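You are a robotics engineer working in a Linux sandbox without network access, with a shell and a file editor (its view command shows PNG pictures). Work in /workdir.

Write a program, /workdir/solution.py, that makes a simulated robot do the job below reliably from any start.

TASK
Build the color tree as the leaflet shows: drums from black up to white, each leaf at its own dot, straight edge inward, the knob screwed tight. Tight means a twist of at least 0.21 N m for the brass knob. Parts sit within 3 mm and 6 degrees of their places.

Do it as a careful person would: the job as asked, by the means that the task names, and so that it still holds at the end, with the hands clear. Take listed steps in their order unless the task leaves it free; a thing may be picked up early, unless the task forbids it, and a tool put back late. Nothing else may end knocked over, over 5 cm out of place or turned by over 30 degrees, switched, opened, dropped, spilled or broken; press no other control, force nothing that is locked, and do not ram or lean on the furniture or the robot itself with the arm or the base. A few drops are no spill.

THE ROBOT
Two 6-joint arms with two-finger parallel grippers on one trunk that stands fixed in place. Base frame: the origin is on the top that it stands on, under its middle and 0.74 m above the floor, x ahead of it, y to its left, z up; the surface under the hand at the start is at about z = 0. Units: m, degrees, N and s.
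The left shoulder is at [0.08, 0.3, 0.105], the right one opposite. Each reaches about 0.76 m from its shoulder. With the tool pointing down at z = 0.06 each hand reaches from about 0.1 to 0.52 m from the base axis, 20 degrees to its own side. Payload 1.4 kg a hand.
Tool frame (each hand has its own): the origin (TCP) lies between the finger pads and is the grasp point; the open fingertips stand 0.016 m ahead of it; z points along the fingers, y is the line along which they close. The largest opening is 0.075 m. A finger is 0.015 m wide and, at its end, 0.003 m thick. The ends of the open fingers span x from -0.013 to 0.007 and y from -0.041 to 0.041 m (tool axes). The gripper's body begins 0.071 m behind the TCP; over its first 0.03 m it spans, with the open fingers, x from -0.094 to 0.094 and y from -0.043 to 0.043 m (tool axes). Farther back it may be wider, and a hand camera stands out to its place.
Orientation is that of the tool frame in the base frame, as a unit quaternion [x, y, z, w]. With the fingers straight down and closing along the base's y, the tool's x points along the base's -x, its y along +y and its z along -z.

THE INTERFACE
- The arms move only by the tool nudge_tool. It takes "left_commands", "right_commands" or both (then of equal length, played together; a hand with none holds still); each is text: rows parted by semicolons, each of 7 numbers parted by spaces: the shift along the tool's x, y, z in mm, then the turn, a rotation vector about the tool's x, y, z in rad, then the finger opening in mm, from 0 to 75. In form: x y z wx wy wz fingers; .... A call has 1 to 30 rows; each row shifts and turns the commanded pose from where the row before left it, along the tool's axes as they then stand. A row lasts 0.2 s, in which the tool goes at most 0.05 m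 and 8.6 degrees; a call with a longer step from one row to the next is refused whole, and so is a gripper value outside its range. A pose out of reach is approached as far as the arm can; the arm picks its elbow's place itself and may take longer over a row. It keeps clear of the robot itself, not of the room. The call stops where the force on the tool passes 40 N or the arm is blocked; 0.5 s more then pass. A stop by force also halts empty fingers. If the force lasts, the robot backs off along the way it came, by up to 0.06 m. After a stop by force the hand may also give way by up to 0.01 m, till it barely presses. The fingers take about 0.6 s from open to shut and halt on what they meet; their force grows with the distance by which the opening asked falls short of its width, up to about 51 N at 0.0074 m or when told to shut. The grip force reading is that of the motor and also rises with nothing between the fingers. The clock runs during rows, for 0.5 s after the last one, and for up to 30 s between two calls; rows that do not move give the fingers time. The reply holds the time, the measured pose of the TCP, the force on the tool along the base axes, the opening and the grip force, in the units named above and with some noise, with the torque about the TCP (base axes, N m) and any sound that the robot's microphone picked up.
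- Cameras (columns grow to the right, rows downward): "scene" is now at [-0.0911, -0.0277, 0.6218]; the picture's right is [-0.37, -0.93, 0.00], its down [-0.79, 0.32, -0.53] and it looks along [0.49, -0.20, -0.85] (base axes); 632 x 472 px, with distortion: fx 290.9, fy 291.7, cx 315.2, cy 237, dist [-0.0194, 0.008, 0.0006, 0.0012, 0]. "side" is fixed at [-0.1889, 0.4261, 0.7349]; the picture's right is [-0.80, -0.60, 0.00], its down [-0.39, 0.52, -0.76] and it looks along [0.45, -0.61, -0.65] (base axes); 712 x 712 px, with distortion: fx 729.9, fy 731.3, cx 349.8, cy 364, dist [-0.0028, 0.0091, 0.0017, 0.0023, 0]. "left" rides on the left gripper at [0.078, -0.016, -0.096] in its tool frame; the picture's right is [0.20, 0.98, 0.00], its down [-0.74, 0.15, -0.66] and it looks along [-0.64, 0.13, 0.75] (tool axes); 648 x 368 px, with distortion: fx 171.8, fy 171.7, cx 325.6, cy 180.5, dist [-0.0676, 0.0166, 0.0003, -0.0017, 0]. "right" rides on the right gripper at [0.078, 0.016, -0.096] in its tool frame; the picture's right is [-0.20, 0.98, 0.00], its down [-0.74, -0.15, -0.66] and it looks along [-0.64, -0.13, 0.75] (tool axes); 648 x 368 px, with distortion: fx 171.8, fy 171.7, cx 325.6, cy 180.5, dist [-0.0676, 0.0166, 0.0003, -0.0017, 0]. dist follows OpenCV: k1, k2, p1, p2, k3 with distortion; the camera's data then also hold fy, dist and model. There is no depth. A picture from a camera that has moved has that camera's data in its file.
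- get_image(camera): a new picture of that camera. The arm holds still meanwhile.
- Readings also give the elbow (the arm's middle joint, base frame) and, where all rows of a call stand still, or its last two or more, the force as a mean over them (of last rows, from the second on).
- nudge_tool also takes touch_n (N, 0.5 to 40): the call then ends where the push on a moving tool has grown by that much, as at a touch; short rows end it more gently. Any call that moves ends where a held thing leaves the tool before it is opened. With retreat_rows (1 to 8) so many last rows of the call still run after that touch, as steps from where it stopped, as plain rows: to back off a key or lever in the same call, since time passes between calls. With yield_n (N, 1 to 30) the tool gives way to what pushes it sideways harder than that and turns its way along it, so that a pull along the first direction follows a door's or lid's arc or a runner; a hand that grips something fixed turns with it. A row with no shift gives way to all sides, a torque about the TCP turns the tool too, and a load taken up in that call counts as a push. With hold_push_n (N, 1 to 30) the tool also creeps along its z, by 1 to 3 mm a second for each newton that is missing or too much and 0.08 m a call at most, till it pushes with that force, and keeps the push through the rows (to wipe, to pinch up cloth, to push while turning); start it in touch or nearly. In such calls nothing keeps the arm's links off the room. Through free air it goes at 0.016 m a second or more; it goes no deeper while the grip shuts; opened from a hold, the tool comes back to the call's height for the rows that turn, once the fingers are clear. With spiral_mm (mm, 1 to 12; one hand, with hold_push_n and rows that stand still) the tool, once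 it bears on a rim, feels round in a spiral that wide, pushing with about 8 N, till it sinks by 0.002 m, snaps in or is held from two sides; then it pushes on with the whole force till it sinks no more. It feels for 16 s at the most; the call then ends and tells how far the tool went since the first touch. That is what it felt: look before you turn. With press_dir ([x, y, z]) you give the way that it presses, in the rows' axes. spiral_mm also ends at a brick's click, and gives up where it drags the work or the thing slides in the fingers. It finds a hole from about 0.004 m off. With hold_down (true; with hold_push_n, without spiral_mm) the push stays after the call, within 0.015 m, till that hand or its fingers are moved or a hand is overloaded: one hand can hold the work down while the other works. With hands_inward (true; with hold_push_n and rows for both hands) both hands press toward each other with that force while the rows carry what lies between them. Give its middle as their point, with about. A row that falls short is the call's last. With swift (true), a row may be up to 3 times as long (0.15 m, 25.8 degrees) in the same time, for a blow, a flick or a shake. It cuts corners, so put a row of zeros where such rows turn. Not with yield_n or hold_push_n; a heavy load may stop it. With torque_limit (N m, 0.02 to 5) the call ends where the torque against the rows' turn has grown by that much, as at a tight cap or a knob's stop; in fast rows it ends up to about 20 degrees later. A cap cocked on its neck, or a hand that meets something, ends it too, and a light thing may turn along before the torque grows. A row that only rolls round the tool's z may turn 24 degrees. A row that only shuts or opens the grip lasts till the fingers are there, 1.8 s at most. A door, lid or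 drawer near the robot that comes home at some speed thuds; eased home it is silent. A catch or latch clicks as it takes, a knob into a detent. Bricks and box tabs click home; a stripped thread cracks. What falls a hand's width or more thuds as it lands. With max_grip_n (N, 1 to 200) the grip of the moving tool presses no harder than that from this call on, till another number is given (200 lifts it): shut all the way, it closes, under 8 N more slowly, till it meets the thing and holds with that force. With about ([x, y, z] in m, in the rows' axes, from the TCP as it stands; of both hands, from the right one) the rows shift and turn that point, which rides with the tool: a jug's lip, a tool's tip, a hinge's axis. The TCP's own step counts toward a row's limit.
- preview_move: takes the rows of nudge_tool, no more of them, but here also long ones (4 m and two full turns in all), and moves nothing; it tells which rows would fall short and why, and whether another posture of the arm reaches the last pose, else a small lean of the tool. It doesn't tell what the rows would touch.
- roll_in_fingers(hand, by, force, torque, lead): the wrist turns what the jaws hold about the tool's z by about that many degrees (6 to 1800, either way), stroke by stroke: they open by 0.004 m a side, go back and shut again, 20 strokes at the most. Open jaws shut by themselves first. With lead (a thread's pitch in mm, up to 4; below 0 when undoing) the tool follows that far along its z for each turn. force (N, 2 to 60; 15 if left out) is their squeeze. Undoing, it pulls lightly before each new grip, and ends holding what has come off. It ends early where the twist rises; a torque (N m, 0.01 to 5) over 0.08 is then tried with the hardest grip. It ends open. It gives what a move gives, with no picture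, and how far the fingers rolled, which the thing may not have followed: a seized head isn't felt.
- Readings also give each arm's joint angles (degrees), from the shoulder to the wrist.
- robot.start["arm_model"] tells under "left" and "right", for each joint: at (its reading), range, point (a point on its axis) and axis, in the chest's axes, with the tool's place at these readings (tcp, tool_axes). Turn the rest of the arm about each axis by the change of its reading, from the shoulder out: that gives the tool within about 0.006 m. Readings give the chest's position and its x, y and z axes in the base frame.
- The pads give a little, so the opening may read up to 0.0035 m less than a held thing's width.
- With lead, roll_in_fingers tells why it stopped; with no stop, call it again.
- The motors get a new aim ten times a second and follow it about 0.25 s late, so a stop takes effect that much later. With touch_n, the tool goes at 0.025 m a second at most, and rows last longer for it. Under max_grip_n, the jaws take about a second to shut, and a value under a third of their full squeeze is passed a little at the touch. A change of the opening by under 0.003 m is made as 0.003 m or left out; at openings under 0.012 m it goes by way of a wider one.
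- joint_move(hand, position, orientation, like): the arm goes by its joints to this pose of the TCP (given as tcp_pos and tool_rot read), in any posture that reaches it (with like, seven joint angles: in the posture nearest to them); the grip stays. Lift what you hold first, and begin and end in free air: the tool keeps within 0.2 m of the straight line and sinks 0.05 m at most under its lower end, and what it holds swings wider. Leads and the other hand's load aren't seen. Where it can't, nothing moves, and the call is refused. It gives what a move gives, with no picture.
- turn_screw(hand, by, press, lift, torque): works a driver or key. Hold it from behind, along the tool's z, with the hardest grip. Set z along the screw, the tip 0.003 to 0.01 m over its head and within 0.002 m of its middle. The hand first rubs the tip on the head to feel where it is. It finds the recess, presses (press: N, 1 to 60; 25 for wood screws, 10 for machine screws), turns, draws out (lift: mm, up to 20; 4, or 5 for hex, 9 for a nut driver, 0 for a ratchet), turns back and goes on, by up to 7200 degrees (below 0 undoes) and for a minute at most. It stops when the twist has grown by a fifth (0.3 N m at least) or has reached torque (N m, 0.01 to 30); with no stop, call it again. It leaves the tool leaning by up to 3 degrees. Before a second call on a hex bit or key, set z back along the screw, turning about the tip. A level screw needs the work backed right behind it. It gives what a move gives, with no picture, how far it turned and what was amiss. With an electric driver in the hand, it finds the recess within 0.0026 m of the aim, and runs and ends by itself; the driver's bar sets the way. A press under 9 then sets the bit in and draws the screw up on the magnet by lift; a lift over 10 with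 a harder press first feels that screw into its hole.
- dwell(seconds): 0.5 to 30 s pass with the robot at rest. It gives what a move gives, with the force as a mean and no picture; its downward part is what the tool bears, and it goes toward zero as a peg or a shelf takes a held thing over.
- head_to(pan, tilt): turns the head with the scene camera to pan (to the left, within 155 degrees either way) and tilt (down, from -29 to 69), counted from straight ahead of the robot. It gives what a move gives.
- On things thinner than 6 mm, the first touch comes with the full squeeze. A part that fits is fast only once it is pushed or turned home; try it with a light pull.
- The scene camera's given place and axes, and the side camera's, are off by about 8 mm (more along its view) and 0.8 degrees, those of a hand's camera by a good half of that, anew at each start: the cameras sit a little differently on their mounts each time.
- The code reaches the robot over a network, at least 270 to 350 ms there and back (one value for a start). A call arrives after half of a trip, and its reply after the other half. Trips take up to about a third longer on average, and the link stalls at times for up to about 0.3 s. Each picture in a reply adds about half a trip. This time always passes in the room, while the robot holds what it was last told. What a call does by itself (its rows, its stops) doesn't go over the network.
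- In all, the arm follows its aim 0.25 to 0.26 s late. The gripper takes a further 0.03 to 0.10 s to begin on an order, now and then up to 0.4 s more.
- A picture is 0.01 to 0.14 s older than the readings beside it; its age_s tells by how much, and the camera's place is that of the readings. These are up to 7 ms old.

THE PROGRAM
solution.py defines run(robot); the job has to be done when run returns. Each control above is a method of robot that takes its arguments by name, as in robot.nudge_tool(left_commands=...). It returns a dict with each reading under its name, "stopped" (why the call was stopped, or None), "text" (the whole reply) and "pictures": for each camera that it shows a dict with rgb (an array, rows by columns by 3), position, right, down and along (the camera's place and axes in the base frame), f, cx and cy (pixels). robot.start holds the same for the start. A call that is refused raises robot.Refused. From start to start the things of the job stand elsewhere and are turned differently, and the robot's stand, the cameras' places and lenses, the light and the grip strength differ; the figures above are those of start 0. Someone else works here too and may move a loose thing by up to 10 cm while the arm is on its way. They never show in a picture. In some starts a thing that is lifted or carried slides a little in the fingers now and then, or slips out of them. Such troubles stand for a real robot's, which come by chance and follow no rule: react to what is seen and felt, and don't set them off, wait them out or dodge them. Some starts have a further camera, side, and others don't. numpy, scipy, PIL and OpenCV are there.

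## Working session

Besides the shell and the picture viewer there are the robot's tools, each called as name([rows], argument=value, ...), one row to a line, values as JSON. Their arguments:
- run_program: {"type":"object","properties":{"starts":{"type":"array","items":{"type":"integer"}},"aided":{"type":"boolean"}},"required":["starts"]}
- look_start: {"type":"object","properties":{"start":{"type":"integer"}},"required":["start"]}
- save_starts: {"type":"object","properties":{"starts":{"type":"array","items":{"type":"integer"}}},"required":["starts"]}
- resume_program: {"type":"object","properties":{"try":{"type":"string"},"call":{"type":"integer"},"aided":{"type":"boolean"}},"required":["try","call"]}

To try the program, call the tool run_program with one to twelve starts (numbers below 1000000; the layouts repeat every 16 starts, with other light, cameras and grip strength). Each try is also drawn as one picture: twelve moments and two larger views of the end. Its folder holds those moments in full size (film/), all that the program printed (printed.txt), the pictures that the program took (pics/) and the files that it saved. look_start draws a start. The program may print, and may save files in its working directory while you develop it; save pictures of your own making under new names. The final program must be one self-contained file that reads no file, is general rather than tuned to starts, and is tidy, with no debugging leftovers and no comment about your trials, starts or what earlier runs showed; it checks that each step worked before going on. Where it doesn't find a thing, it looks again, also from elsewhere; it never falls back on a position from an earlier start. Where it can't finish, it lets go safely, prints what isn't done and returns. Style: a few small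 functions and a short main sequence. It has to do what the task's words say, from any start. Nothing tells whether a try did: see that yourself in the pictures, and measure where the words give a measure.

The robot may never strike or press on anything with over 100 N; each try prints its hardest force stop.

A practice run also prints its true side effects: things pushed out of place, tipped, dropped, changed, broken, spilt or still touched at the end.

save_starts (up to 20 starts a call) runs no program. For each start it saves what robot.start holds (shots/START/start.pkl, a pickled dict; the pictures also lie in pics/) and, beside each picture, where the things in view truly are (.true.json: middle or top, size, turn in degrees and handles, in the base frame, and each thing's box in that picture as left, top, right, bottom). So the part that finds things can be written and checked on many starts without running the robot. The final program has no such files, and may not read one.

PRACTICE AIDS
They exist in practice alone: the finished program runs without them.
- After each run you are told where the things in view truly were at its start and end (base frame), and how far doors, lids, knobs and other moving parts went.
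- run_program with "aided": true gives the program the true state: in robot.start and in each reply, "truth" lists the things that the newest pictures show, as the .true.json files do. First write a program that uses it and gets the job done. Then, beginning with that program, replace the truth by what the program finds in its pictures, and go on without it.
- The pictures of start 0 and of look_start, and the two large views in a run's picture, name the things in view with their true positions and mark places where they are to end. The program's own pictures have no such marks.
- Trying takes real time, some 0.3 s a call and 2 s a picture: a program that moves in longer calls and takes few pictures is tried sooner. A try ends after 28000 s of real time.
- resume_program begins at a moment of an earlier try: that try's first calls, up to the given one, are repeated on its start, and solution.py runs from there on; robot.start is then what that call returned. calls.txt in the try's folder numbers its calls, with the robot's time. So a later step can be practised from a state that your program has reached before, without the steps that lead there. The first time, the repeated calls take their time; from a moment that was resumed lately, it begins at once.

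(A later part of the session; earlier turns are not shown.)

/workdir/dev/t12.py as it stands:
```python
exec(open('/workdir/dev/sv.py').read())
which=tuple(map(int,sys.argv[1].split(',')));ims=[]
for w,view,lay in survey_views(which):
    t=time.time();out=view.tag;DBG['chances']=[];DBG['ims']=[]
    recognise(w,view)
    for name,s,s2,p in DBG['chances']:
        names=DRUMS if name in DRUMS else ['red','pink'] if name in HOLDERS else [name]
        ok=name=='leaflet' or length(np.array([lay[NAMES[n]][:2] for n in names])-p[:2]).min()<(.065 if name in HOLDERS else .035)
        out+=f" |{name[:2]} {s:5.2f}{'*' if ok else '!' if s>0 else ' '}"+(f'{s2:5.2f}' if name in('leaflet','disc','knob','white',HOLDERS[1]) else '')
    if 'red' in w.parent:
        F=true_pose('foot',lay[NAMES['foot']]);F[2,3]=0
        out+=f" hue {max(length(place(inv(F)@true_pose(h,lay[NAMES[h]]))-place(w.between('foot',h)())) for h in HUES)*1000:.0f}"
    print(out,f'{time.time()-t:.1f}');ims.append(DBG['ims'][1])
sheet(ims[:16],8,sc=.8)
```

```bash
cd /workdir && cat src/f_world.py src/h2_look.py
```

```text
class Trouble(Exception):
    """A step that did not work."""


class Defeat(Exception):
    """A step that is not worth trying again."""


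class World:
    """The robot, the things found so far, and what each of them is fixed to."""

    def __init__(self, robot):
        self.robot, self.belief, self.parent, self.shade = robot, Belief(), {}, {}
        self.fences, self.across, self.rear, self.chance = [], [-.28, .28], -.12, np.random.default_rng(0)
        self.handled, self.last_seen, self.tidy_view, self.leads = set(), {}, None, []
        self.home, self.weight, self.camera, self.troubles, self.misses = None, 10, "scene", 0, 0
        self.wariness, self.retakes, self.wound, self.tight = 0, dict.fromkeys(HUES, 0), 0, False
        self.arms = {side: Arm(self, side) for side in SIDE}
        self.add("head", View(robot.start["pictures"]["scene"]).given, spread(0, 0))
        self.unlearn()

    def unlearn(self):
        """Gives up all places and all that was learnt about the errors of the cameras and the arms."""
        for name in self.on(None):
            self.forget(name)
        self.shade.clear()
        self.add("scene eye", np.eye(4), spread([5, 5, 9], .6), "head")
        for arm in self.arms.values():
            arm.unlearn()

    def add(self, name, local, cov, parent=None):
        self.belief.put(name, local, cov)
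        self.parent[name] = parent

    def known(self, name):
        return name in (None, *SIDE) or name in self.parent and self.known(self.parent[name])

    def forget(self, name):
        """Gives up a thing's place; the arms keep off the spot where it stood till it is found again."""
        if not self.parent[name]:
            self.fences += [solid for part in [name, *self.on(name)] for solid in KIT[part].solids(self.where(part))]
        self.last_seen[name] = place(self.where(name)) * [1, 1, 0]
        self.rear = min(self.rear, self.last_seen[name][0] - .1)
        del self.parent[name]

    def lose(self, name):
        """A round part that leaves the fingers on the rod slides down it; anything else has to be looked for."""
        if name in STACK and self.known("foot") and length(place(self.between("foot", name)())[:2]) < .006:
            self.add(name, pose(Z * landing(name)), spread([.5, .5, 3 if name == "knob" else 1], .5), "foot")
        else:
            self.forget(name)

    def unsettle(self, name):
        """A thing that stands loose on the table may have been shifted a little since it was last seen."""
        self.belief.loosen(name, spread([2, 2, 0], [0, 0, 2]))

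    @contextlib.contextmanager
    def daring(self):
        """For a while, plans may come nearer to the robot than is sure to be allowed."""
        self.wariness -= .045
        yield
        self.wariness += .045

    def whim(self, count=None):
        """Chance scores that grow as a step keeps failing, so that it is then tried in other ways."""
        return .2 * max(self.troubles - 1, 0) * self.chance.uniform(size=count)

    def swap(self, a, b):
        for table in (self.belief.values, self.belief.rows, self.parent):
            table[a], table[b] = table[b], table[a]

    def where(self, name, get=None):
        get = get or self.belief.values.get
        if name in self.arms:
            return self.arms[name].tool(get)
        return self.where(self.parent[name], get) @ get(name) if self.parent[name] else get(name)

    def between(self, frame, name):
        """The function that gives a thing's pose in another's frame."""
        return lambda get=None: (inv(self.where(frame, get)) if frame else np.eye(4)) @ self.where(name, get)

    def fasten(self, name, parent):
        self.belief.redefine(name, self.between(parent, name))
        self.parent[name] = parent

    def solids(self, without=()):
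        standing = [name for name in KIT if self.known(name) and name not in without]
        return HEAD_POLE + [solid for name in standing for solid in KIT[name].solids(self.where(name))]

    def on(self, parent):
        return [name for name in KIT if name in self.parent and self.parent[name] == parent]

    def fence_in(self):
        """Keeps the arms high wherever they go beyond the stretch of the table that holds the kit."""
        self.across += [place(self.where(name))[1] for name in KIT if self.known(name)]
        left, right = max(self.across) + .17, min(self.across) - .17
        self.fences = [block((-1, left, 0), (1, 2, .22)), block((-1, -2, 0), (1, right, .22))]

    def look(self, camera):
        reply = self.robot.get_image(camera=camera)
        view = View(reply["pictures"][camera])
        view.camera = camera
        if camera == "scene":
            self.belief.values["head"] = view.given
        else:
            self.arms[camera].arrive(view.given @ inv(self.arms[camera].mount))
            self.arms[camera].mask(view)
        view.pose = self.where(camera + " eye")
        table = pose(self.open_spots(view, .03))
        view.white = np.median(view.tones(table, [np.zeros(3)]) if len(table) else view.tone, (0, 1))
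        self.camera = camera
        debug_look(self, view, reply)  #DBG
        return view

    def hidden(self, view, points, without=(), margin=0):
        bodies = [arm.body() for side, arm in self.arms.items() if side != view.camera]
        centres, radii = (np.concatenate(part) for part in zip(*bodies))
        solids, parts = self.solids(without), np.array_split(points, len(points) // 4000 + 1)
        return np.concatenate([shadowed(place(view.pose), part, solids, centres, radii + margin) for part in parts])

    def open_spots(self, view, step, height=0.0):
        """The free spots of the table within reach over which the view shows a point at that height."""
        spots = place(flat(*grid(np.arange(self.rear, .6, step), np.arange(-.8, .8, step))))
        spots = spots[np.min([length(spots - arm_base(side)) for side in SIDE], 0) < .62]
        spots = spots[view.colours(spots + height * Z)[1]]
        spots = spots[distance(spots, self.solids()) > .012]
        return spots[~self.hidden(view, spots + height * Z)]

    def outline(self, view, name, where):
        outline = KIT[name].outline(apply(inv(where), place(view.pose)))
        return outline[~self.hidden(view, apply(where, outline[:, :3] + .0005 * Z), [name])]

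    def measure(self, view, name, outline, noise, least):
        """Fits an outline where the thing is expected and, if it matches well enough, learns from it."""
        seen = self.between(view.camera + " eye", name)
        view.pose = self.where(view.camera + " eye")
        fit = view.fit(outline, self.where(name), 2 * (self.belief.doubt(seen) + noise))
        fit.good = fit.match > least and fit.count >= 15
        debug_fit(self, view, name, fit, seen())  #DBG
        if fit.good:
            self.belief.observe(seen, fit, noise)
            view.pose = self.where(view.camera + " eye")
        return fit

    def sight(self, view, name, least=.15):
        noise = spread(.3, .1) if name == "foot" else spread(.6, .4)
        return self.measure(view, name, self.outline(view, name, self.where(name)), noise, least)

    def dots_differ(self, view):
        """The foot's outline repeats from dot to dot: only the colours tell if it is turned by some dots."""
        scores = []
        for where in self.where("foot") @ flat(0, 0, np.arange(0, 360, 45)):
            dots = self.outline(view, "foot", where)
            scores.append(len(dots) and len(dots) * view.scan(dots, where[None], .004)[0])
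        note("dots", max(scores[1:]) - scores[0])  #DBG
        return max(scores) > scores[0] + 8

    def expect(self, view, name, least=.15):
        """Sights a thing that has to be there, with the parts on it, and forgets its place if it is not."""
        rounds = [part for part in STACK if self.parent.get(part) == name]
        leaves = [part for part in HUES if self.parent.get(part) == name]
        fits = [self.sight(view, part, least) for part in [name] + rounds[-1:] + leaves]
        note("expect", name, sum(fit.match * fit.count for fit in fits) / max(1, sum(fit.count for fit in fits)))  #DBG
        if sum((fit.match - least) * fit.count for fit in fits) <= 0 or name == "foot" and self.dots_differ(view):
            self.forget(name)
            raise Trouble("the %s is not where it was" % title(name))


# ---------------------------------------------------------------- looking and calibrating

def viewpoints(arm, spot, near, far, without=()):
    """Easy tool poses whose camera has a clear view of a spot."""
    uniform = arm.world.chance.uniform
    poses = tool(np.zeros(3), arm.facing(spot) + uniform(-60, 60, 800), uniform(10, 50, 800))
    rays = unit(np.c_[uniform(-.5, .5, 800), uniform(-.65, -.3, 800), np.ones(800)]) * uniform(near, far, (800, 1))
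    poses = pose(spot - place(poses @ arm.mount @ pose(rays))) @ poses
    poses = poses[(arm.ease(poses, arm.opening) > .6) & (place(poses)[:, 2] > .08)]
    poses = poses[arm.clearance(arm.solve(poses)) > .03]
    blocked = shadowed(spot, place(poses @ arm.mount), arm.world.solids(without))
    return poses[~blocked]


def fit_fingers(arm, view):
    view.free[2:-2, 2:-2] = 1
    arm.world.measure(view, arm.side, finger_outline(arm.width), spread(.3, .05), .3)
    arm.mask(view)


def check_foot(world):
    """What was learnt from the foot counts only if the scene camera still sees it in the same place."""
    if not any(world.sight(view, "foot", .25).good for view in scene_views(world)):
        raise Trouble("the foot has been moved")


def calibrate(world, arm):
    """Learns the arm's errors from its fingers and from the foot's dots, seen from five different sides."""
    arm.other.rest()
    poses = viewpoints(arm, place(world.where("foot")) + Z * FOOT_TOP, .2, .3, ["foot"])
    angles, tried, good = arm.solve(poses), [], 0
    while good < 5:
        if len(tried) == min(10, len(poses)):
            raise Trouble("the %s camera does not make out the foot" % arm.side)
        best = np.argmax(length(angles[:, None] - tried).min(1) if tried else -length(angles - arm.angles))
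        tried.append(angles[best])
        arm.opening = (.03, .075)[len(tried) % 2]
        arm.travel(poses[best])
        view = world.look(arm.side)
        fit_fingers(arm, view)
        if world.sight(view, "foot").good:
            good += 1
        else:
            check_foot(world)
    check_foot(world)


def scene_views(world):
    """Pictures of the whole table, with the arms and the head turned another way for each."""
    for swing, pan in ((0, 0), (45, -20), (-45, 20)):
        for arm in world.arms.values():
            arm.rest(swing)
        world.robot.head_to(pan=pan, tilt=62)
        yield world.look("scene")


def hand_views(world):
    """Closer pictures of the table around each arm's base."""
    for heading in (0, -70, 70, 130):
        for arm in world.arms.values():
            spot = arm_base(arm.side) * [1, 1, 0] + turn(Z, -heading * SIDE[arm.side]) @ X * .15
            arm.other.rest()
            poses = viewpoints(arm, spot, .2, .35)
            if len(poses):
                arm.travel(poses[unit(place(poses @ arm.mount) - spot)[:, 2].argmax()])
                yield world.look(arm.side)


def search(world, names, views):
    """Looks through the views until the named things are found."""
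    while set(names) & set(missing(world)):
        view = next(views, None)
        if view is None:
            raise Defeat("cannot find the " + ", ".join(title(name) for name in missing(world)))
        recognise(world, view)
    if names:
        world.fence_in()


def views_nearest_first(world):
    return itertools.chain(map(world.look, {world.camera: 0, "scene": 0}), scene_views(world), hand_views(world))


def confirm(world, name):
    """Makes sure that a part is where it is believed to be, by one of the first few views."""
    if not any(world.sight(view, name, .19).good for view in itertools.islice(views_nearest_first(world), 5)):
        world.forget(name)
        raise Trouble("the %s is not in its place" % title(name))


def sort_drums(world):
    """Gives the drums their names by their brightness."""
    for a, b in itertools.combinations(DRUMS, 2):
        if world.shade[a] > world.shade[b]:
            world.swap(a, b)
            world.shade[a], world.shade[b] = world.shade[b], world.shade[a]


def read_hues(world):
    """Names the leaves anew, from the scene camera and from a close look at each holder."""
    world.tidy_view = next(scene_views(world))
    votes = hue_votes(world, world.tidy_view)
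    for holder in HOLDERS:
        spot = apply(world.where(holder), (-.025, 0, .07))
        arm = min(world.arms.values(), key=lambda arm: length(spot - arm_base(arm.side)))
        arm.other.rest()
        poses = viewpoints(arm, spot, .15, .25, world.on(holder))
        if len(poses):
            arm.travel(poses[(unit(spot - place(poses @ arm.mount)) @ world.where(holder)[:3, 0]).argmax()])
            view = world.look(arm.side)
            if not world.sight(view, holder).good:
                world.forget(holder)
                raise Trouble("the %s is not where it was" % holder)
            votes += 2 * hue_votes(world, view)
    note("votes", (votes * 100).round())  #DBG
    name_leaves(world, votes)
```

```bash
cd /workdir && cat src/j_leaves.py src/z_main.py
```

```text
# ---------------------------------------------------------------- the leaves

LEAN_IN, LIFT = 8, .01
LOW_GRIP = tool((.011, 0, .036), 0, 120)
SLOT_GUESSES = place(flat([0, 2.5, 2, 2, 5, 2, 2, -3], [0, 0, 3, -3, 0, 5.5, -5.5, 0])) / 1000


def top_grip(lean):
    return tool((.016, 0, .118), 0, lean)


def outer_grip(hue):
    """The grip on a leaf's stepped side, with no corner so deep in the jaws that it blocks them."""
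    grip = tool((.052, 0, .073), 180, 52)
    return backed(grip, max(0, -apply(inv(grip), KIT[hue].corners)[:, 2].min() - .046))


def opposite_grip(grip):
    """A grip at a leaf's other end, which leaves its stepped side free."""
    return top_grip(42) if place(grip)[2] < LEAF_HEIGHT / 2 else LOW_GRIP


def edge_grips(hue, where):
    """Grips on the two edges of a lying leaf, at its tab or its top row, as (liking, grip, width, middle)."""
    lying, top = pose(turn=turn(X, 90 * np.sign(where[2, 1]))), KIT[hue].widths[-1]
    ends = (TAB_WIDTH, (CHIP_WIDTH, 0, .003)), (top, (top / 2, 0, LEAF_HEIGHT - .008))
    for (width, middle), lean, heading in itertools.product(ends, range(-20, 31, 10), (90, -90)):
        if width < .065:
            grip = inv(lying) @ tool(apply(lying, middle), heading, lean) @ pose((.0015, 0, -.0145))
            yield -abs(lean + 5) / 250 - 10 * width, grip, width, middle


def fetching_lean(arm, hue):
    """The lean at which an arm can draw a leaf out of its holder, or None."""
    for lean in (42, 50, 58, 65, 35):
        grip = arm.world.where(hue) @ top_grip(lean)
        if arm.ease(np.array([grip, raised(grip, .035), backed(grip, .06)]), 0, [hue]).min() > .1:
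            return lean


def take_leaf(arm, hue, local):
    """Draws a leaf out of the slot in which it stands."""
    world, holder = arm.world, arm.world.parent[hue]
    arm.other.rest()
    arm.opening = Leaf.opening
    arm.travel(world.where(hue) @ local @ pose((.02, 0, -.065)))
    for leaf in world.on(holder):
        stand_in_holder(world, leaf, holder, world.belief.values[leaf])
    close_in(arm, hue, local, (.035, 0))
    arm.take_hold(hue, Leaf.span)
    arm.go(raised(arm.tool(), .035), settle=False, step=.008)
    arm.go(pose(.02 * Z - .05 * unit(arm.tool()[:3, 2] * [1, 1, 0])) @ arm.tool(), settle=False)


def over_slot(world, hue, out, up, lean=0, angle=0):
    """A leaf's pose off its slot, leaning outward about its tab's outer corner; each miss moves the aim a little."""
    corner, guess = pose(TAB_OUTER * X), SLOT_GUESSES[world.misses % len(SLOT_GUESSES)]
    return (world.where("foot") @ flat(0, 0, angle) @ seat(hue) @ pose(guess + (out, 0, up))
            @ corner @ pose(turn=turn(Y, lean)) @ inv(corner))


def press_leaf(arm, hue, force, out, up, lean=0):
    """Presses a leaf toward a pose over its slot with a force (outward, up); tells where its tab's corner got to."""
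    world = arm.world
    held, goal = world.belief.values[hue], over_slot(world, hue, out, up, lean)
    arm.press(goal @ inv(held), force[0] * unit(goal[:3, 0] * [1, 1, 0]) + force[1] * Z, apply(held, .03 * X))
    corner = apply(inv(over_slot(world, hue, 0, 0)) @ world.where(hue), TAB_OUTER * X) - TAB_OUTER * X
    note({8: "corner" if out < 0 else "slid", 0: "upright" if up > .005 else "down" if force[1] else "eased"}[lean], hue, corner * 1000)  #DBG
    return corner[[0, 2]]


def insert(arm, hue):
    """The tab's outer corner goes in first and feels for the slot's end; then the leaf is righted and sunk."""
    world = arm.world
    tool_at = lambda out, up: over_slot(world, hue, out, up, LEAN_IN) @ inv(world.belief.values[hue])
    arm.other.rest()
    arm.travel(tool_at(.035, .045))
    resight(arm, hue)
    world.unsettle("foot")
    for out, up in ((.01, .028), (-.002, .020), (-.002, .020)):
        view = world.look(arm.side)
        world.expect(view, "foot")
        world.sight(view, hue)
        arm.go(tool_at(out, up))
    press_leaf(arm, hue, (0, -.5), -.002, .011, LEAN_IN)
    out = np.clip(press_leaf(arm, hue, (.4, -1.2), .001, .011, LEAN_IN)[0] - .001, -.002, .003)
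    press_leaf(arm, hue, (0, -2), out, .011)
    sink(arm, hue, out)


def sink(arm, hue, out):
    """Presses a leaf upright to the bottom of its slot, lets it go and looks how it stands."""
    world = arm.world
    out, up = press_leaf(arm, hue, (0, -3), out, 0)
    if up > .005:
        say("miss", hue, world.misses, debug_leaf(world.look(arm.side), hue))  #DBG
        world.misses += 1
        arm.go(over_slot(world, hue, .01, .035, LEAN_IN) @ inv(world.belief.values[hue]))
        raise Trouble("the %s leaf missed its slot" % hue)
    press_leaf(arm, hue, (0, 0), out, min(up, 0))
    world.misses = 0
    world.add(hue, seat(hue), spread([1, .4, 1], [2.5, 3.5, .7]), "foot")
    arm.grip(.02)
    arm.go(backed(arm.tool(), .06), settle=False)
    world.unsettle("foot")
    view = world.look(arm.side)
    world.expect(view, "foot")
    note("set", hue, misfit(world, hue) * 1000, mm(inv(seat(hue)) @ world.belief.values[hue]), debug_leaf(view, hue))  #DBG


def straighten(arm, hue):
    """Takes hold of a leaf that leans in its slot and stands it upright."""
    say("retake", hue, misfit(arm.world, hue) * 1000)  #DBG
    arm.world.retakes[hue] += 1
    arm.other.rest()
    arm.opening = .02
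    arm.travel(backed(over_slot(arm.world, hue, 0, 0) @ outer_grip(hue), .06))
    close_in(arm, hue, outer_grip(hue), (.035, 0))
    arm.take_hold(hue, Leaf.span)
    sink(arm, hue, 0)


def gets_directly(arm, hue):
    """Whether an arm can get a leaf by its stepped side with no more than one handover."""
    world, holder = arm.world, holder_of(arm.world, hue)
    if holder:
        by_stepped_side = apply(inv(world.belief.values[hue]), -.1 * Z)[0] > .05
        return (holder is arm) == by_stepped_side
    return world.parent[hue] == "foot" or fetching_lean(arm.other, hue)


def plant(world, hue, setter):
    """Brings a leaf into its slot; the arm that sets it has to hold it by its stepped side."""
    if world.parent[hue] == "foot":
        return straighten(setter, hue)
    if not holder_of(world, hue):
        arm = setter.other if fetching_lean(setter.other, hue) else setter
        take_leaf(arm, hue, top_grip(fetching_lean(arm, hue)))
    if not gets_directly(setter, hue):
        return relay(holder_of(world, hue), hue)
    if not setter.load:
        hand_over(setter.other, hue, outer_grip(hue))
    insert(setter, hue)


def misfit(world, hue):
    """How far the middle of a leaf in the foot leans outward or sideways; the drums keep it from leaning in."""
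    middle = KIT[hue].corners.max(0) / 2
    out, side, _ = apply(inv(seat(hue)) @ world.belief.values[hue], middle) - middle
    return np.hypot(max(out, 0), side)


def tree_views(world):
    """Pictures of the tree from above: from two sides with each hand's camera, and from the head."""
    spot = apply(world.where("foot"), Z * LEAF_HEIGHT)
    for arm in world.arms.values():
        arm.other.rest()
        poses = viewpoints(arm, spot, .15, .25, ["foot", *world.on("foot")])
        eyes = unit(place(poses @ arm.mount) - spot) @ turn(Z, arm.facing(spot))
        for side in (Y, -Y)[:len(poses)]:
            arm.travel(poses[(eyes @ (2 * Z + side)).argmax()])
            yield world.look(arm.side)
    yield next(scene_views(world))


def find_tipped(world):
    """A leaf may tip against a wall of its slot as the foot is moved; several views vote on which have."""
    tips, votes = pose(turn=turn(X, np.array([0, 2.7, -2.7]))), {hue: np.array([3., 0, 0]) for hue in HUES}
    for view in tree_views(world):
        world.expect(view, "foot")
        for hue in HUES:
            votes[hue] += [view.fit(world.outline(view, hue, where), where, spread(.4, .5), 2).score
                           for where in world.where("foot") @ seat(hue) @ tips]
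        note("votes", view.camera, np.array([v[1:].max() - v[0] for v in votes.values()]))  #DBG
    say("tipped", np.array([v[1:].max() - v[0] for v in votes.values()]), debug_sides(view))  #DBG
    for hue in HUES:
        if votes[hue].argmax():
            world.add(hue, seat(hue) @ tips[votes[hue].argmax()], spread(.4, .5), "foot")
    return leaves_to_set(world)


def leaves_to_set(world):
    """The leaves that are not yet in the foot or lean in it, in the leaflet's steps; one in a hand comes first."""
    due = lambda hue: world.parent[hue] != "foot" or misfit(world, hue) > .0022 and world.retakes[hue] < 2
    steps = [[hue for hue in HUES if holder_of(world, hue)]] + [list(filter(due, step)) for step in LEAF_STEPS]
    return [step for step in steps if step]


# ---------------------------------------------------------------- turning the foot, so that a slot faces an arm

def setting_ease(arm, hue, angles):
    """How easily an arm sets a leaf once the foot is turned by each of the angles."""
    world, grip = arm.world, outer_grip(hue)
    seated = over_slot(world, hue, 0, 0, 0, angles) @ grip
    leaning = [over_slot(world, hue, out, up, LEAN_IN, angles) @ grip for out, up in ((.035, .045), (0, .013))]
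    stages = seated, backed(seated, .06), *leaning
    return np.min([arm.ease(poses, .02, [hue, *world.on("foot")], NO_BALLS) for poses in stages], 0)


def next_leaf(world):
    """The leaf to set next, the arm to set it, and the turn of the foot after which the most leaves can follow."""
    angles, steps, options = np.arange(-180, 180, 4), leaves_to_set(world), {}
    for hue in itertools.chain(*steps):
        eases = {arm: setting_ease(arm, hue, angles) for arm in world.arms.values()}
        eases = {arm: np.where(angles, np.minimum(np.roll(ease, 2), np.roll(ease, -2)).clip(None, ease), ease)
                 for arm, ease in eases.items()}
        direct = {arm: ease for arm, ease in eases.items() if gets_directly(arm, hue)}
        options[hue] = {arm: ease for arm, ease in direct.items() if ease.max() > .3} or direct and eases
    score, going = -np.abs(angles) / 300, True
    best = {hue: np.max([*eases.values(), angles * 0], 0) for hue, eases in options.items()}
    for step in steps:
        score = score + going * sum((best[hue] > .15) * (1 + .3 * best[hue]) for hue in step)
        going = going & np.all([best[hue] > .15 for hue in step], 0)
    index = np.argmax(score + 99 * ((angles == 0) & (score > 1)))
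    hue = max(steps[0], key=lambda hue: best[hue][index])
    if best[hue][index] <= .15:
        raise Trouble("no arm can set the %s leaf" % hue)
    return hue, max(options[hue], key=lambda arm: options[hue][arm][index]), angles[index]


def free_leaf(world, hue):
    """Turns the foot, whose leaves are in the way of the hands, and takes a leaf out of its holder."""
    turn_foot(world, 60)
    for arm in world.arms.values():
        if fetching_lean(arm, hue):
            return take_leaf(arm, hue, top_grip(fetching_lean(arm, hue)))
    raise Trouble("no arm reaches the %s leaf" % hue)


def rod_grip(spot, heading, lean):
    return backed(tool(spot + Z * (ROD_TOP - .011), heading, lean), .01)


def bear_foot(arm, path):
    """Moves with the foot in the fingers; where it gets out of them, it has to be looked for."""
    if not arm.finish(path, True, trust=0) or arm.width < .004:
        arm.world.forget("foot")
        raise Trouble("the rod slipped out of the fingers")


def lift_foot(arm, heading, lean):
    """Takes the rod by its tip and pulls the harder, the less the foot has risen."""
    world = arm.world
    grip = lambda: rod_grip(place(world.where("foot")), heading, lean)
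    arm.other.rest()
    arm.opening = .03
    arm.travel(raised(grip(), .03))
    world.expect(world.look(arm.side), "foot")
    arm.go(grip())
    arm.reach(grip())
    arm.grip(0)
    if not .004 < arm.width < .011:
        raise Trouble("the fingers missed the rod")
    for _ in range(4):
        bear_foot(arm, arm.pressing(raised(grip(), LIFT), world.weight * Z, .01 * Z))
        lacking = LIFT - place(arm.tool())[2] + place(grip())[2]
        note("lift", world.weight, (place(arm.tool()) - place(grip())) * 1000)  #DBG
        if abs(lacking) < .003:
            break
        world.weight = min(world.weight + 300 * lacking, 20)


def turn_foot(world, angle):
    """Lifts the foot a little and turns it by the angle, or by a part of it."""
    arm, lean, heading, angle = plan_stroke(world, lambda *way: rod_grip(place(world.where("foot")), *way), angle)
    note("stroke", arm.side, lean, heading, angle, mm(world.where("foot")))  #DBG
    lift_foot(arm, heading, lean)
    shares = np.linspace(0, 1, int(abs(angle) / 4) + 6)
    spots = place(blend(world.where("foot"), pose(world.home), shares)) + LIFT * Z
    bear_foot(arm, arm.straining(rod_grip(spots, heading + angle * shares, lean), world.weight * Z, .01 * Z))
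    arm.press(rod_grip(world.home, heading + angle, lean), 0 * Z)
    spot = apply(arm.tool(), .01 * Z) * [1, 1, 0]
    world.belief.values["foot"] = flat(*spot[:2], yaw(world.where("foot")) + angle)
    world.belief.loosen("foot", spread([4, 4, 0], [0, 0, 6]))
    for part in world.on("foot"):
        world.belief.loosen(part, spread([.3, .3, 0], [1.5, .5, 0]))
    arm.grip(.03)
    arm.go(raised(arm.tool(), .03), settle=False)
    view = world.look(arm.side)
    world.expect(view, "foot")
    note("turned", angle, world.weight, (place(world.where("foot")) - world.home) * 1000, yaw(world.where("foot")), view.truth.get("color tree foot"))  #DBG


# ---------------------------------------------------------------- the job

FURNISHINGS = ["foot", "leaflet", *HOLDERS]


def back_off(world):
    """Opens each empty hand and draws it back from whatever it is near; a load is lifted off what it touches."""
    for arm in sorted(world.arms.values(), key=lambda arm: bool(arm.load)):
        with contextlib.suppress(Trouble, world.robot.Refused):
            if arm.load:
                balls = carried(arm.load, world.where(arm.load))
                if (distance(balls[:, :3], world.solids([arm.load])) < balls[:, 3]).any():
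                    arm.retreat(raised(arm.tool(), .035))
            elif arm.clearance(arm.angles) < .015:
                arm.grip(max(arm.opening, min(arm.width + .015, .075)))
                arm.retreat(backed(arm.tool(), .05))
    for name in filter(world.known, ["foot", *HOLDERS]):
        world.unsettle(name)


def persist(world, step, *arguments, needs=KIT):
    """Does a step; after trouble it backs off, looks for what is lost, and goes on from what then holds."""
    world.wariness = world.troubles = 0
    while True:
        try:
            search(world, needs, views_nearest_first(world))
            return step(world, *arguments)
        except (Trouble, world.robot.Refused) as trouble:
            note("TROUBLE", str(trouble)[:90])  #DBG
            print("Trouble:", trouble)
            back_off(world)
            world.troubles += 1
            if world.troubles >= 8:
                raise Defeat(trouble)


def raise_hands(world):
    for arm in world.arms.values():
        arm.go(tool(place(arm.tool()) * [1, 1, 0] + .24 * Z, arm.facing(place(arm.tool())), 35), False, .03)


def get_bearings(world):
    """Finds the things and learns the robot's errors, from scratch."""
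    world.unlearn()
    name_leaves(world, np.eye(len(HUES)))
    search(world, FURNISHINGS, scene_views(world))
    for arm in world.arms.values():
        calibrate(world, arm)


def survey(world):
    persist(world, raise_hands, needs=[])
    persist(world, get_bearings, needs=[])
    persist(world, read_hues, needs=FURNISHINGS)
    persist(world, sort_drums)


def leaf_step(world):
    """Sets the next leaf, or turns the foot toward where it can be set; a fallen leaf is picked up first."""
    for hue in HUES:
        if not world.parent[hue]:
            gather(world, hue)
        if holder_of(world, hue) and holder_of(world, hue).holds_edges():
            relay(holder_of(world, hue), hue)
    due = leaves_to_set(world)[0]
    if not any(gets_directly(arm, hue) for arm in world.arms.values() for hue in due):
        return free_leaf(world, due[0])
    hue, setter, angle = next_leaf(world)
    note("next", hue, setter.side, angle)  #DBG
    if angle:
        turn_foot(world, angle)
    else:
        plant(world, hue, setter)


def set_due_leaves(world):
    for _ in range(50):
        if not leaves_to_set(world):
            return
        persist(world, leaf_step)
    raise Defeat("the leaves do not all go in")


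def set_leaves(world):
    world.home = place(world.where("foot"))
    set_due_leaves(world)
    for _ in range(3):
        if not persist(world, find_tipped):
            break
        set_due_leaves(world)


def clear_hands(world):
    for arm in world.arms.values():
        if arm.load:
            set_down(arm)
    for arm in world.arms.values():
        arm.rest()


def report(world):
    undone = ["the %s is not in its place" % title(name) for name in [*STACK, *HUES]
              if world.parent.get(name) != "foot" or name in HUES and misfit(world, name) > .003]
    undone += [] if world.tight else ["the knob is not tight"]
    print("Not done: " + "; ".join(undone) if undone else "The colour tree is built.")


def run(robot):
    world = World(robot)
    try:
        survey(world)
        note("surveyed", debug_survey(world))  #DBG
        for drum in DRUMS:
            persist(world, stack, drum)
        set_leaves(world)
        persist(world, stack, "disc")
        persist(world, stack, "knob")
        persist(world, tighten)
    except Defeat as defeat:
        print("Giving up:", defeat)
    with contextlib.suppress(Defeat):
        persist(world, clear_hands, needs=[])
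    debug_end(world)  #DBG
    report(world)
```

```bash
cd /workdir && cat /tmp/t12.py && cat src/c_view.py && cat src/h1_find.py
```

```text
exec(open('/workdir/dev/lib.py').read())
note=say=debug_fit=debug_look=lambda *a,**k:None
np.set_printoptions(formatter={'float':lambda x:f'{x:4.0f}'})
for run in sys.argv[1:]:
    V=load_views(run);ims=[];seen=set();o=run+' '+' '.join(h[:4] for h in HUES)
    for n in sorted(V.keys()):
        v=dict.__getitem__(V,n);held=[h for h in HUES if v['parent'].get(h) in SIDE]
        if v['camera']!='scene' or not held or held[0] in seen: continue
        h=held[0];seen.add(h);row=[]
        for k in (0,2):
            w,view=restore(V[n+k]);where=w.where(h)
            doubt=2*(w.belief.doubt(w.between(view.camera+' eye',h))+spread(.6,.4));fits=[]
            for g in HUES:
                O=KIT[g].outline(apply(inv(where),place(view.pose)));O=O[~w.hidden(view,apply(where,O[:,:3]),[h])]
                fits.append(view.fit(O,where,doubt,2))
            row.append(np.array([100*f.match for f in fits]));row.append(fits[0].count)
            ims.append(draw(view,[fits[list(HUES).index(h)]],(160,150),1,f'{n+k} {h}') if k==0 else cv2.resize(draw(view,[fits[list(HUES).index(h)]],(240,225),1,f'{n+k} {h}'),(160,150)))
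        o+=f'\n {h:7s} scene {row[0]} /{row[1]} {list(HUES)[row[0].argmax()][:3]}  peer {row[2]} /{row[3]} {list(HUES)[row[2].argmax()][:3]}'
    print(o);sheet(ims,8,f'v/{run[-3:]}.png')
# ---------------------------------------------------------------- fitting outlines to pictures

def tone(rgb):
    """Brightness and two colour axes on a log scale, so that steps hardly depend on the light."""
    return np.log(np.asarray(rgb, np.float32) + 20) @ np.float32([[.33, 1, .5], [.33, -1, .5], [.33, 0, -1]])


def chroma(rgb):
    return (tone(rgb) * [0, 1, 1]).round(2)


def edge(points, along, outward, step=(0, 0, 0), weight=1.0):
    """Outline samples: place, tangent, outward direction, expected step in tone inward, weight."""
    out = np.zeros((len(points), 13))
    out[:, :3], out[:, 3:6], out[:, 6:9] = points, unit(np.array(along, float)), unit(np.array(outward, float))
    out[:, 9:12], out[:, 12] = unit(np.array(step, float)), weight
    return out


def line(a, b, outward, count, **more):
    share = (np.arange(count)[:, None] + .5) / count
    return edge(a + share * np.subtract(b, a), np.subtract(b, a), outward, **more)


def ring(centre, radius, count, **more):
    angle = (np.arange(count) + .5) * 2 * np.pi / count
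    outward = np.stack([np.cos(angle), np.sin(angle), 0 * angle], 1)
    return edge(centre + radius * outward, np.cross(Z, outward), outward, **more)


class Fit:
    """A thing's pose in the camera frame, what the picture alone tells of it, and how well it matched."""

    def __init__(self, seen, information=None, pull=None, match=0, count=0, score=0):
        self.seen, self.information, self.pull = seen, information, pull
        self.match, self.count, self.score = match, count, score


class View:
    def __init__(self, picture):
        self.rgb = cv2.GaussianBlur(picture["rgb"].astype(np.float32), (0, 0), .6)
        self.tone = tone(self.rgb)
        self.focal = np.array([picture["f"], picture.get("fy", picture["f"])])
        self.centre = np.array([picture["cx"], picture["cy"]])
        self.dist = np.array(picture.get("dist", np.zeros(5)), float)
        axes = np.array([picture["right"], picture["down"], picture["along"]], float).T
        self.given = pose(picture["position"], Rotation.from_matrix(axes).as_matrix())
        self.pose = self.given
        self.free = np.zeros(self.rgb.shape[:2], np.float32)
        self.free[2:-2, 2:-2] = 1

    def pixels(self, points):
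        """Where points of the camera frame show; those far outside the view land off the picture."""
        xy = points[..., :2] / np.maximum(points[..., 2:], 1e-3)
        x, y = np.moveaxis(np.clip(xy, -4, 4), -1, 0)
        k1, k2, p1, p2, k3 = self.dist
        r = x * x + y * y
        gain = 1 + r * (k1 + r * (k2 + r * k3))
        u = x * gain + 2 * p1 * x * y + p2 * (r + 2 * x * x)
        v = y * gain + p1 * (r + 2 * y * y) + 2 * p2 * x * y
        return np.stack([u, v], -1) * self.focal + self.centre

    def read(self, image, uv):
        count = uv.size // 2
        rows = np.resize(uv.astype(np.float32), (count // 512 + 1, 512, 2))
        values = cv2.remap(image, rows, None, cv2.INTER_LINEAR).reshape(-1, *image.shape[2:])
        return values[:count].reshape(uv.shape[:-1] + image.shape[2:])

    def colours(self, points):
        """The colours at points of the base frame, and whether each is in sight."""
        uv = self.pixels(apply(inv(self.pose), points))
        return self.read(self.rgb, uv), self.read(self.free, uv) > .99

    def cover(self, points, margin):
        """Leaves out the part of the picture that a convex body covers (points in the camera frame)."""
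        hull = cv2.convexHull(self.pixels(points).round().astype(np.int32))
        cv2.fillConvexPoly(self.free, hull, 0)
        cv2.polylines(self.free, [hull], True, 0, 2 * margin + 1)

    def tones(self, poses, points):
        """The tones at a thing's points, for each of many poses of the thing."""
        parts = np.array_split(inv(self.pose) @ poses, len(poses) // 4000 + 1)
        return np.concatenate([self.read(self.tone, self.pixels(apply(seen, points))) for seen in parts])

    def scan(self, outline, poses, gap):
        """How well an outline shows at each of many poses, by the steps in tone across it."""
        inner, outer = (self.tones(poses, outline[:, :3] + way * outline[:, 6:9]) for way in (-gap, gap))
        size, signed = length(inner - outer), ((inner - outer) * outline[:, 9:12]).sum(-1)
        score = np.where(outline[:, 9:12].any(1), signed, size) / (size + .15)
        return (score * inner.any(-1) * outer.any(-1)).mean(1)

    def lay(self, outline, seen):
        """An outline's pixels, outward normals, and the pixels' change with a small motion of the thing."""
        points = outline[:, :3]
        uv = self.pixels(apply(seen, points))
        slope = np.stack([self.pixels(apply(seen, points + 1e-5 * a)) - uv for a in (X, Y, Z)], 2) / 1e-5
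        along = unit(np.einsum("nij,nj->ni", slope, outline[:, 3:6]))
        normal = along[:, ::-1] * [1, -1]
        normal *= np.sign(np.einsum("ni,nij,nj->n", normal, slope, outline[:, 6:9]) + 1e-9)[:, None]
        return uv, normal, np.concatenate([slope, np.cross(points[:, None], slope)], 2)

    def edge_maps(self, outline, uv, normal, reach, blur):
        """For each sample, how much the places around it look like its edge."""
        smooth = cv2.GaussianBlur(self.tone, (0, 0), blur)
        grid = np.stack(np.meshgrid(*[np.arange(-reach, reach + 1)] * 2), -1).reshape(-1, 2)
        at = uv[:, None] + grid
        gx, gy = (self.read(cv2.Sobel(smooth, -1, *d) * (blur + .6) / 3.2, at) for d in ((1, 0), (0, 1)))
        nx, ny = normal.astype(np.float32).T[:, :, None, None]
        across, along = -(gx * nx + gy * ny), np.linalg.norm(gx * ny - gy * nx, axis=2)
        size = np.linalg.norm(across, axis=2)
        signed = np.einsum("npc,nc->np", across, outline[:, 9:12].astype(np.float32))
        score = np.where(outline[:, 9:12].any(1)[:, None], signed, size) - along
        return np.maximum(score / (size + along + .1), -.2) * (self.read(self.free, at) > .5)

    def search(self, outline, seen, doubt, keep):
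        """The likeliest few poses within the doubt, by a random search that narrows."""
        uv, normal, slope = self.lay(outline, seen)
        root = np.linalg.cholesky(doubt)
        moves = (slope @ root).astype(np.float32)
        wide = np.percentile(np.linalg.norm(moves, axis=2), 90)
        reach = int(np.clip(3 * wide, 3, 45))
        maps = self.edge_maps(outline, uv, normal, reach, np.clip(wide / 8, .6, 1.3))
        rows = np.arange(len(outline))[:, None]
        chance = np.random.default_rng(0)
        tries = chance.normal(size=(int(np.clip(150 * wide ** 2, 1000, 12000)), 6)) * 1.2
        for narrow in (2.5, 1.5, 1, .6, 0):
            shift = np.clip(np.rint(moves @ tries.T.astype(np.float32)), -reach, reach).astype(int) + reach
            score = maps[rows, shift[:, 1] * (2 * reach + 1) + shift[:, 0]].sum(0) - .5 * (tries ** 2).sum(1)
            order = np.argsort(-score)[:400]
            best = []
            while len(order) and len(best) < keep + 8 * narrow:
                best.append(tries[order[0]])
                apart = np.abs(shift[:, :, order] - shift[:, :, order[:1]]).sum(1).mean(0)
                order = order[apart > 1.5]
            jitter = chance.normal(size=(80, len(best), 6)) * chance.uniform(.3, 2, (80, len(best), 1))
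            tries = np.vstack([best, (best + jitter * min(narrow / wide, .5)).reshape(-1, 6)])
        return [seen @ motion(root @ b) for b in best]

    def nearest_edges(self, outline, uv, normal, reach):
        """How far along its normal each sample's edge lies, and how clear that edge is."""
        offsets = np.arange(-reach - 1.5, reach + 1.51, .5)
        at = uv[:, None] + normal[:, None] * offsets[:, None]
        profile = self.read(self.rgb, at)
        size = np.linalg.norm(profile[:, :-2] - profile[:, 2:], axis=2)
        tones = tone(profile)
        step = tones[:, :-4] - tones[:, 4:]
        signed = np.einsum("npc,nc->np", step, outline[:, 9:12])
        clear = np.where(outline[:, 9:12].any(1)[:, None], signed, np.linalg.norm(step, axis=2))
        before, here, after = size[:, :-2], size[:, 1:-1], size[:, 2:]
        clear = np.maximum(clear, 0) * (here > before) * (here >= after) * (self.read(self.free, at)[:, 2:-2] > .5)
        clear = clear ** 2 / (clear ** 2 + .05 ** 2) * (1 + .3 * np.minimum(clear, 1)) / 1.3
        pick = np.arange(len(uv)), (clear * np.exp(-.5 * (offsets[2:-2] / reach) ** 2)).argmax(1)
        finer = .25 * (before - after)[pick] / np.minimum((before - 2 * here + after)[pick], -1e-6)
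        return offsets[2:-2][pick[1]] + np.clip(finer, -.3, .3), clear[pick]

    def refine(self, outline, seen, expected, doubt):
        firm = np.linalg.inv(doubt)
        for reach in (3, 2.5, 2, 1.5, 1.5, 1.5):
            uv, normal, slope = self.lay(outline, seen)
            gap, clear = self.nearest_edges(outline, uv, normal, reach)
            rows = np.einsum("ni,nij->nj", normal, slope)
            off, change = vector(inv(expected) @ seen), np.zeros(6)
            for _ in range(3):
                agree = clear / (1 + ((gap - rows @ change) / (.35 * reach)) ** 2) ** 2
                weight = agree * outline[:, 12] / .5 ** 2
                information = rows.T @ (rows * weight[:, None])
                change = np.linalg.solve(information + firm, rows.T @ (weight * gap) - firm @ off)
            seen = seen @ motion(change)
        count = (self.read(self.free, uv) > .5).sum()
        pull = firm @ (off + change)
        fit = Fit(seen, information, pull, agree.sum() / max(count, 1), count, agree.sum() - .5 * (off + change) @ pull)
        fit.uv, fit.agree = uv, agree  #DBG
        return fit

    def fit(self, outline, where, doubt, keep=4):
        """Fits the outline of a thing that should be near a pose of the base frame."""
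        expected = inv(self.pose) @ where
        if len(outline) < 8 or self.colours(apply(where, outline[:, :3]))[1].sum() < 8:
            return Fit(expected)
        fits = [self.refine(outline, seen, expected, doubt) for seen in self.search(outline, expected, doubt, keep)]
        return max(fits, key=lambda fit: fit.score)


# ---------------------------------------------------------------- finding the things in a picture

OBLIQUE_EYE = np.array([.4, 0, .6])
LEAF_MIDDLE = np.array([CHIP_WIDTH, 0, LEAF_HEIGHT / 2])
FALLEN = spread([4, 7, 4], [5, 3, 5], LEAF_MIDDLE)


def scatter(tones):
    return np.abs(tones - np.median(tones, 1, keepdims=True)).sum(-1).mean(-1)


def tints(view, poses, points):
    """The two colour axes at a thing's points, with the grey table as white."""
    return (view.tones(poses, points) - view.white) * [0, 1, 1]


def likeness(view, poses, points, colour=WOOD):
    """From 0 to 1, how much the points have the hue of a colour."""
    tint, hue = tints(view, poses, points), unit(chroma(colour))
    return np.clip((tint @ hue - 1.5 * length(np.cross(tint, hue))) / .15, 0, 1)


def facing_eye(view, spots):
    return pose(spots, turn(Z, bearing(place(view.pose) - spots)))


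def combined(poses, changes):
    return (poses[:, None] @ changes).reshape(-1, 4, 4)


def foot_chances(world, view):
    """Poses of the foot and their scores: first by its rim, then by the dots that its leaves leave in sight."""
    poses = facing_eye(view, world.open_spots(view, .005, FOOT_TOP))
    rims = view.scan(Round(FOOT_RADIUS, FOOT_TOP, .001, 0, WOOD).outline(OBLIQUE_EYE), poses, .006)
    solids = [solid for name in world.on("foot") for solid in KIT[name].solids(world.belief.values[name])]
    poses = combined(poses[np.argsort(-rims)[:1]], flat(0, 0, np.arange(0, 360, 4)))
    shifts, dots = flat(*grid(*[np.arange(-.009, .01, .003)] * 2)), KIT["foot"].outline(None)[::2]
    scores = [view.scan(dots[~shadowed(apply(inv(where), place(view.pose)), dots[:, :3], solids)], where @ shifts, .004)
              for where in poses]
    return combined(poses, shifts), np.ravel(scores) + rims.max(initial=0) - .72


def leaflet_chances(world, view):
    poses = combined(pose(world.open_spots(view, .009)), flat(0, 0, np.arange(-24, 25, 4)))
    poses = poses[place(poses)[:, 0] > place(world.where("foot"))[0]]
    return poses, view.scan(KIT["leaflet"].outline(None), poses, .007) - .3


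def holder_chances(world, view):
    (deep, wide), top = Holder.half, Holder.height
    fronts = pose(world.open_spots(view, .004, top))
    fronts = fronts[likeness(view, fronts, [(0, -.005, top), (0, .005, top)]).min(1) > .5]
    poses = combined(fronts, flat(0, 0, np.arange(-60, 61, 3)) @ pose(X * (deep - .008)))
    poses = poses[likeness(view, poses, [(.009 - deep, y, top) for y in (-.08, -.04, .04, .08)]).mean(1) > .6]
    rim = np.vstack([line((-deep, -wide, 0), (-deep, wide, 0), -X, 8)]
                    + [line((-deep, side * wide, 0), (0, side * wide, 0), side * Y, 4) for side in (1, -1)])
    inner, outer = (np.array([likeness(view, poses, rim[:, :3] + way * rim[:, 6:9] + z * Z) for z in (0, top)])
                    for way in (-.005, .005))
    return poses, inner.mean((0, 2)) - outer.min(0).mean(1) - .68


def hole_mark(view, poses, part):
    """How much darker the middle of a part's top is than the rest of it."""
    top, middle = (view.tones(poses, ring(Z * part.height, radius, 8)[:, :3]) for radius in (.6 * part.radius, .002))
    return top[..., 0].min(1) - middle[..., 0].min(1)


def round_chances(world, view, name):
    """A drum is known by the dark hole in its plain top, the disc and the knob by their colour."""
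    part = KIT[name]
    top = ring(Z * part.height, .6 * part.radius, 8)[:, :3]
    poses = facing_eye(view, world.open_spots(view, .003, part.height))
    mark = hole_mark(view, poses, part).clip(None, .7) if name in DRUMS else .7 * likeness(view, poses, top).mean(1)
    poses, mark, outline = poses[mark > .1], mark[mark > .1], part.outline(OBLIQUE_EYE)
    around = outline[:32, :3] + .008 * outline[:32, 6:9]
    unrest = .5 * scatter(view.tones(poses, top)) + .4 * scatter(view.tones(poses, around) * [.3, 1, 1])
    amid_wood = likeness(view, poses, around).mean(1)
    return poses, view.scan(outline, poses, .0035) + .4 * (mark - amid_wood) - unrest - .6


def novelty(view, before, spots, radius):
    """How much the picture differs from an earlier one in a patch of that size at each spot."""
    points = np.vstack([ring(Z * radius, way * radius, count)[:, :3] for way, count in ((.3, 4), (.7, 12), (1.7, 16))])
    now, then = view.tones(pose(spots), points), before.tones(pose(spots), points)
    inner, outer = np.split(now - then, [16], 1)
    change = length(inner - np.median(outer, 1, keepdims=True)).clip(None, .3).mean(1)
    return change * (now.any(-1) & then.any(-1)).all(1)


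def new_spots(world, view, name):
    """Where the scene camera sees something new on the table, near where a part was last seen."""
    radius, found = KIT[name].radius, []
    spots = world.open_spots(view, .004, radius)
    spots = spots[(length(spots - world.last_seen[name]) < .3) & ~world.hidden(view, spots + radius * Z, margin=.02)]
    change = novelty(view, world.tidy_view, spots, radius)
    spots = spots[np.argsort(-change)[:(change > .15).sum()]]
    while len(spots) and len(found) < 10:
        found.append(spots[0])
        spots = spots[length(spots - spots[0]) > .025]
    return found


def fallen_chances(world, view, name):
    """A round part that has slipped out of a hand stands somewhere near; a drum may also lie on its side."""
    rests = [(np.eye(4), spread([4, 4, .2], .1))]
    if name in DRUMS:
        rests += [(flat(0, 0, angle) @ KIT[name].lying, rolled(name, 4, 10)) for angle in range(0, 180, 20)]
    if view.camera == "scene":
        world.leads = new_spots(world, view, name)
    fits = [view.fit(world.outline(view, name, pose(spot) @ rest), pose(spot) @ rest, doubt, 2)
            for spot in [world.last_seen[name], *world.leads] for rest, doubt in rests]
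    poses = view.pose @ np.array([fit.seen for fit in fits])
    return poses, np.array([fit.score / max(fit.count, 45) - .3 for fit in fits])


def rolled(name, mm, degrees):
    return spread([mm, .2, mm], [.1, degrees, 0], KIT[name].middle)


def leaf_chances(world, view, hue):
    """A leaf that has slipped out of a hand lies on the table, on either face, and may be propped on something."""
    leaf, spots = KIT[hue], world.open_spots(view, .005)
    spots = pose(spots[(spots[:, 1] > min(world.across) - .1) & (spots[:, 1] < max(world.across) + .1)])
    if not len(spots):
        return spots, np.zeros(0)
    inner, outer = (likeness(view, spots, ring(np.zeros(3), radius, 8)[:, :3], leaf.colour) for radius in (.015, .09))
    poses = combined(spots[np.argsort(outer.mean(1) - inner.mean(1))[:300]], flat(0, 0, np.arange(0, 360, 6)))
    face, along, across = grid([90, -90], [0, 12, -12], [0, 15, -15])
    rests = pose(turn=turn(X, face + along) @ turn(Z, across)) @ pose(-LEAF_MIDDLE)
    rests = raised(rests, LEAF_HALF - apply(rests, leaf.corners)[..., 2].min(1))
    outline = leaf.outline(Y)[::2]
    outline[:, [1, 7]] = 0
    scores = np.array([view.scan(outline, poses @ rest, .006) for rest in rests])
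    poses = (poses[scores.argmax(1)] @ rests)[np.argsort(-scores.max(1))[:8]]
    fits = [view.fit(world.outline(view, hue, where), where, FALLEN) for where in poses]
    return poses, np.array([fit.score / max(fit.count, 70) - .24 for fit in fits])


def chances(world, view, name):
    """Poses at which the view may show a thing, and their scores, which are above 0 where it does."""
    if isinstance(KIT[name], Round):
        poses, scores = round_chances(world, view, name)
        if name in world.handled and scores.max(initial=0) < .15:
            poses, scores = map(np.concatenate, zip((poses, scores), fallen_chances(world, view, name)))
        return poses, scores
    if name in HUES:
        return leaf_chances(world, view, name)
    return {"foot": foot_chances, "leaflet": leaflet_chances}.get(name, holder_chances)(world, view)


def adopt(world, view, name, where):
    """Believes that a thing is where a picture shows it, as far as that camera's pose can be trusted."""
    ground = flat(*place(where)[:2], yaw(where))
    seen = inv(view.pose) @ ground

    def on_table(get):
        eye = world.where(view.camera + " eye", get)
        ray = place(eye @ pose(place(seen))) - place(eye)
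        spot = place(eye) - ray * place(eye)[..., 2:] / ray[..., 2:]
        return pose(spot, turn(Z, yaw(eye @ seen))) @ inv(ground) @ where

    world.add(name, where, spread(0, 0))
    world.belief.redefine(name, on_table)
    if tilt(where) < 45:
        world.belief.loosen(name, spread([3, 3, .2], [.1, .1, 0 if name in STACK else 2.5]))
    else:
        world.belief.loosen(name, FALLEN if name in HUES else rolled(name, 3, 8))
    world.sight(view, name)
    if name == "foot":
        world.home = place(world.where(name))


def hue_votes(world, view):
    """For each place in the holders and each hue, how well the straight edge there shows that hue."""
    edge_points = line((0, 0, .02), (0, 0, .125), X, 20)[:, :3]
    leans, hues, votes = pose(turn=turn(X, np.arange(-6, 6.1, .5))), unit(chroma(list(HUES.values()))), []
    for holder, place_in_holder in LEAF_PLACES:
        stand = world.where(holder) @ place_in_holder
        shown = view.colours(apply(stand, edge_points))[1] & ~world.hidden(view, apply(stand, edge_points - .003 * X))
        tint = tints(view, stand @ leans, edge_points)[:, shown, None]
        likeness = (tint * hues).sum(-1) - length(np.cross(tint, hues))
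        votes.append((np.maximum(likeness, 0) / (length(tint) + .15)).sum(1).max(0) / len(edge_points))
    return np.array(votes)


def stand_in_holder(world, hue, holder, near):
    """A leaf stands loosely in the holder's slot nearest to a pose, and may lean either way at any time."""
    slot = min(Holder.seats, key=lambda slot: length(place(slot) - place(near)))
    world.add(hue, slot, spread([1, .4, .5], [3, 1, .5]), holder)


def name_leaves(world, votes):
    for hue, index in zip(HUES, linear_sum_assignment(-votes.T)[1]):
        stand_in_holder(world, hue, *LEAF_PLACES[index])


def missing(world):
    return [name for name in KIT if name not in world.parent]


def recognise(world, view):
    """Adopts the missing things that a picture shows; the drums' names follow their brightness."""
    for name in missing(world):
        poses, scores = chances(world, view, name)
        if name in world.last_seen:
            scores = scores - .4 * np.maximum(length(place(poses) - world.last_seen[name]) - .2, 0)
        debug_chances(world, view, name, poses, scores)  #DBG
        if scores.max(initial=0) > 0:
            adopt(world, view, name, poses[scores.argmax()])
            if name in DRUMS:
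                top = view.tones(world.where(name)[None], ring(Z * KIT[name].height, .011, 12)[:, :3])
                world.shade.setdefault(name, np.median(top[..., 0]) - view.white[0])
        elif name == "foot":
            return
```

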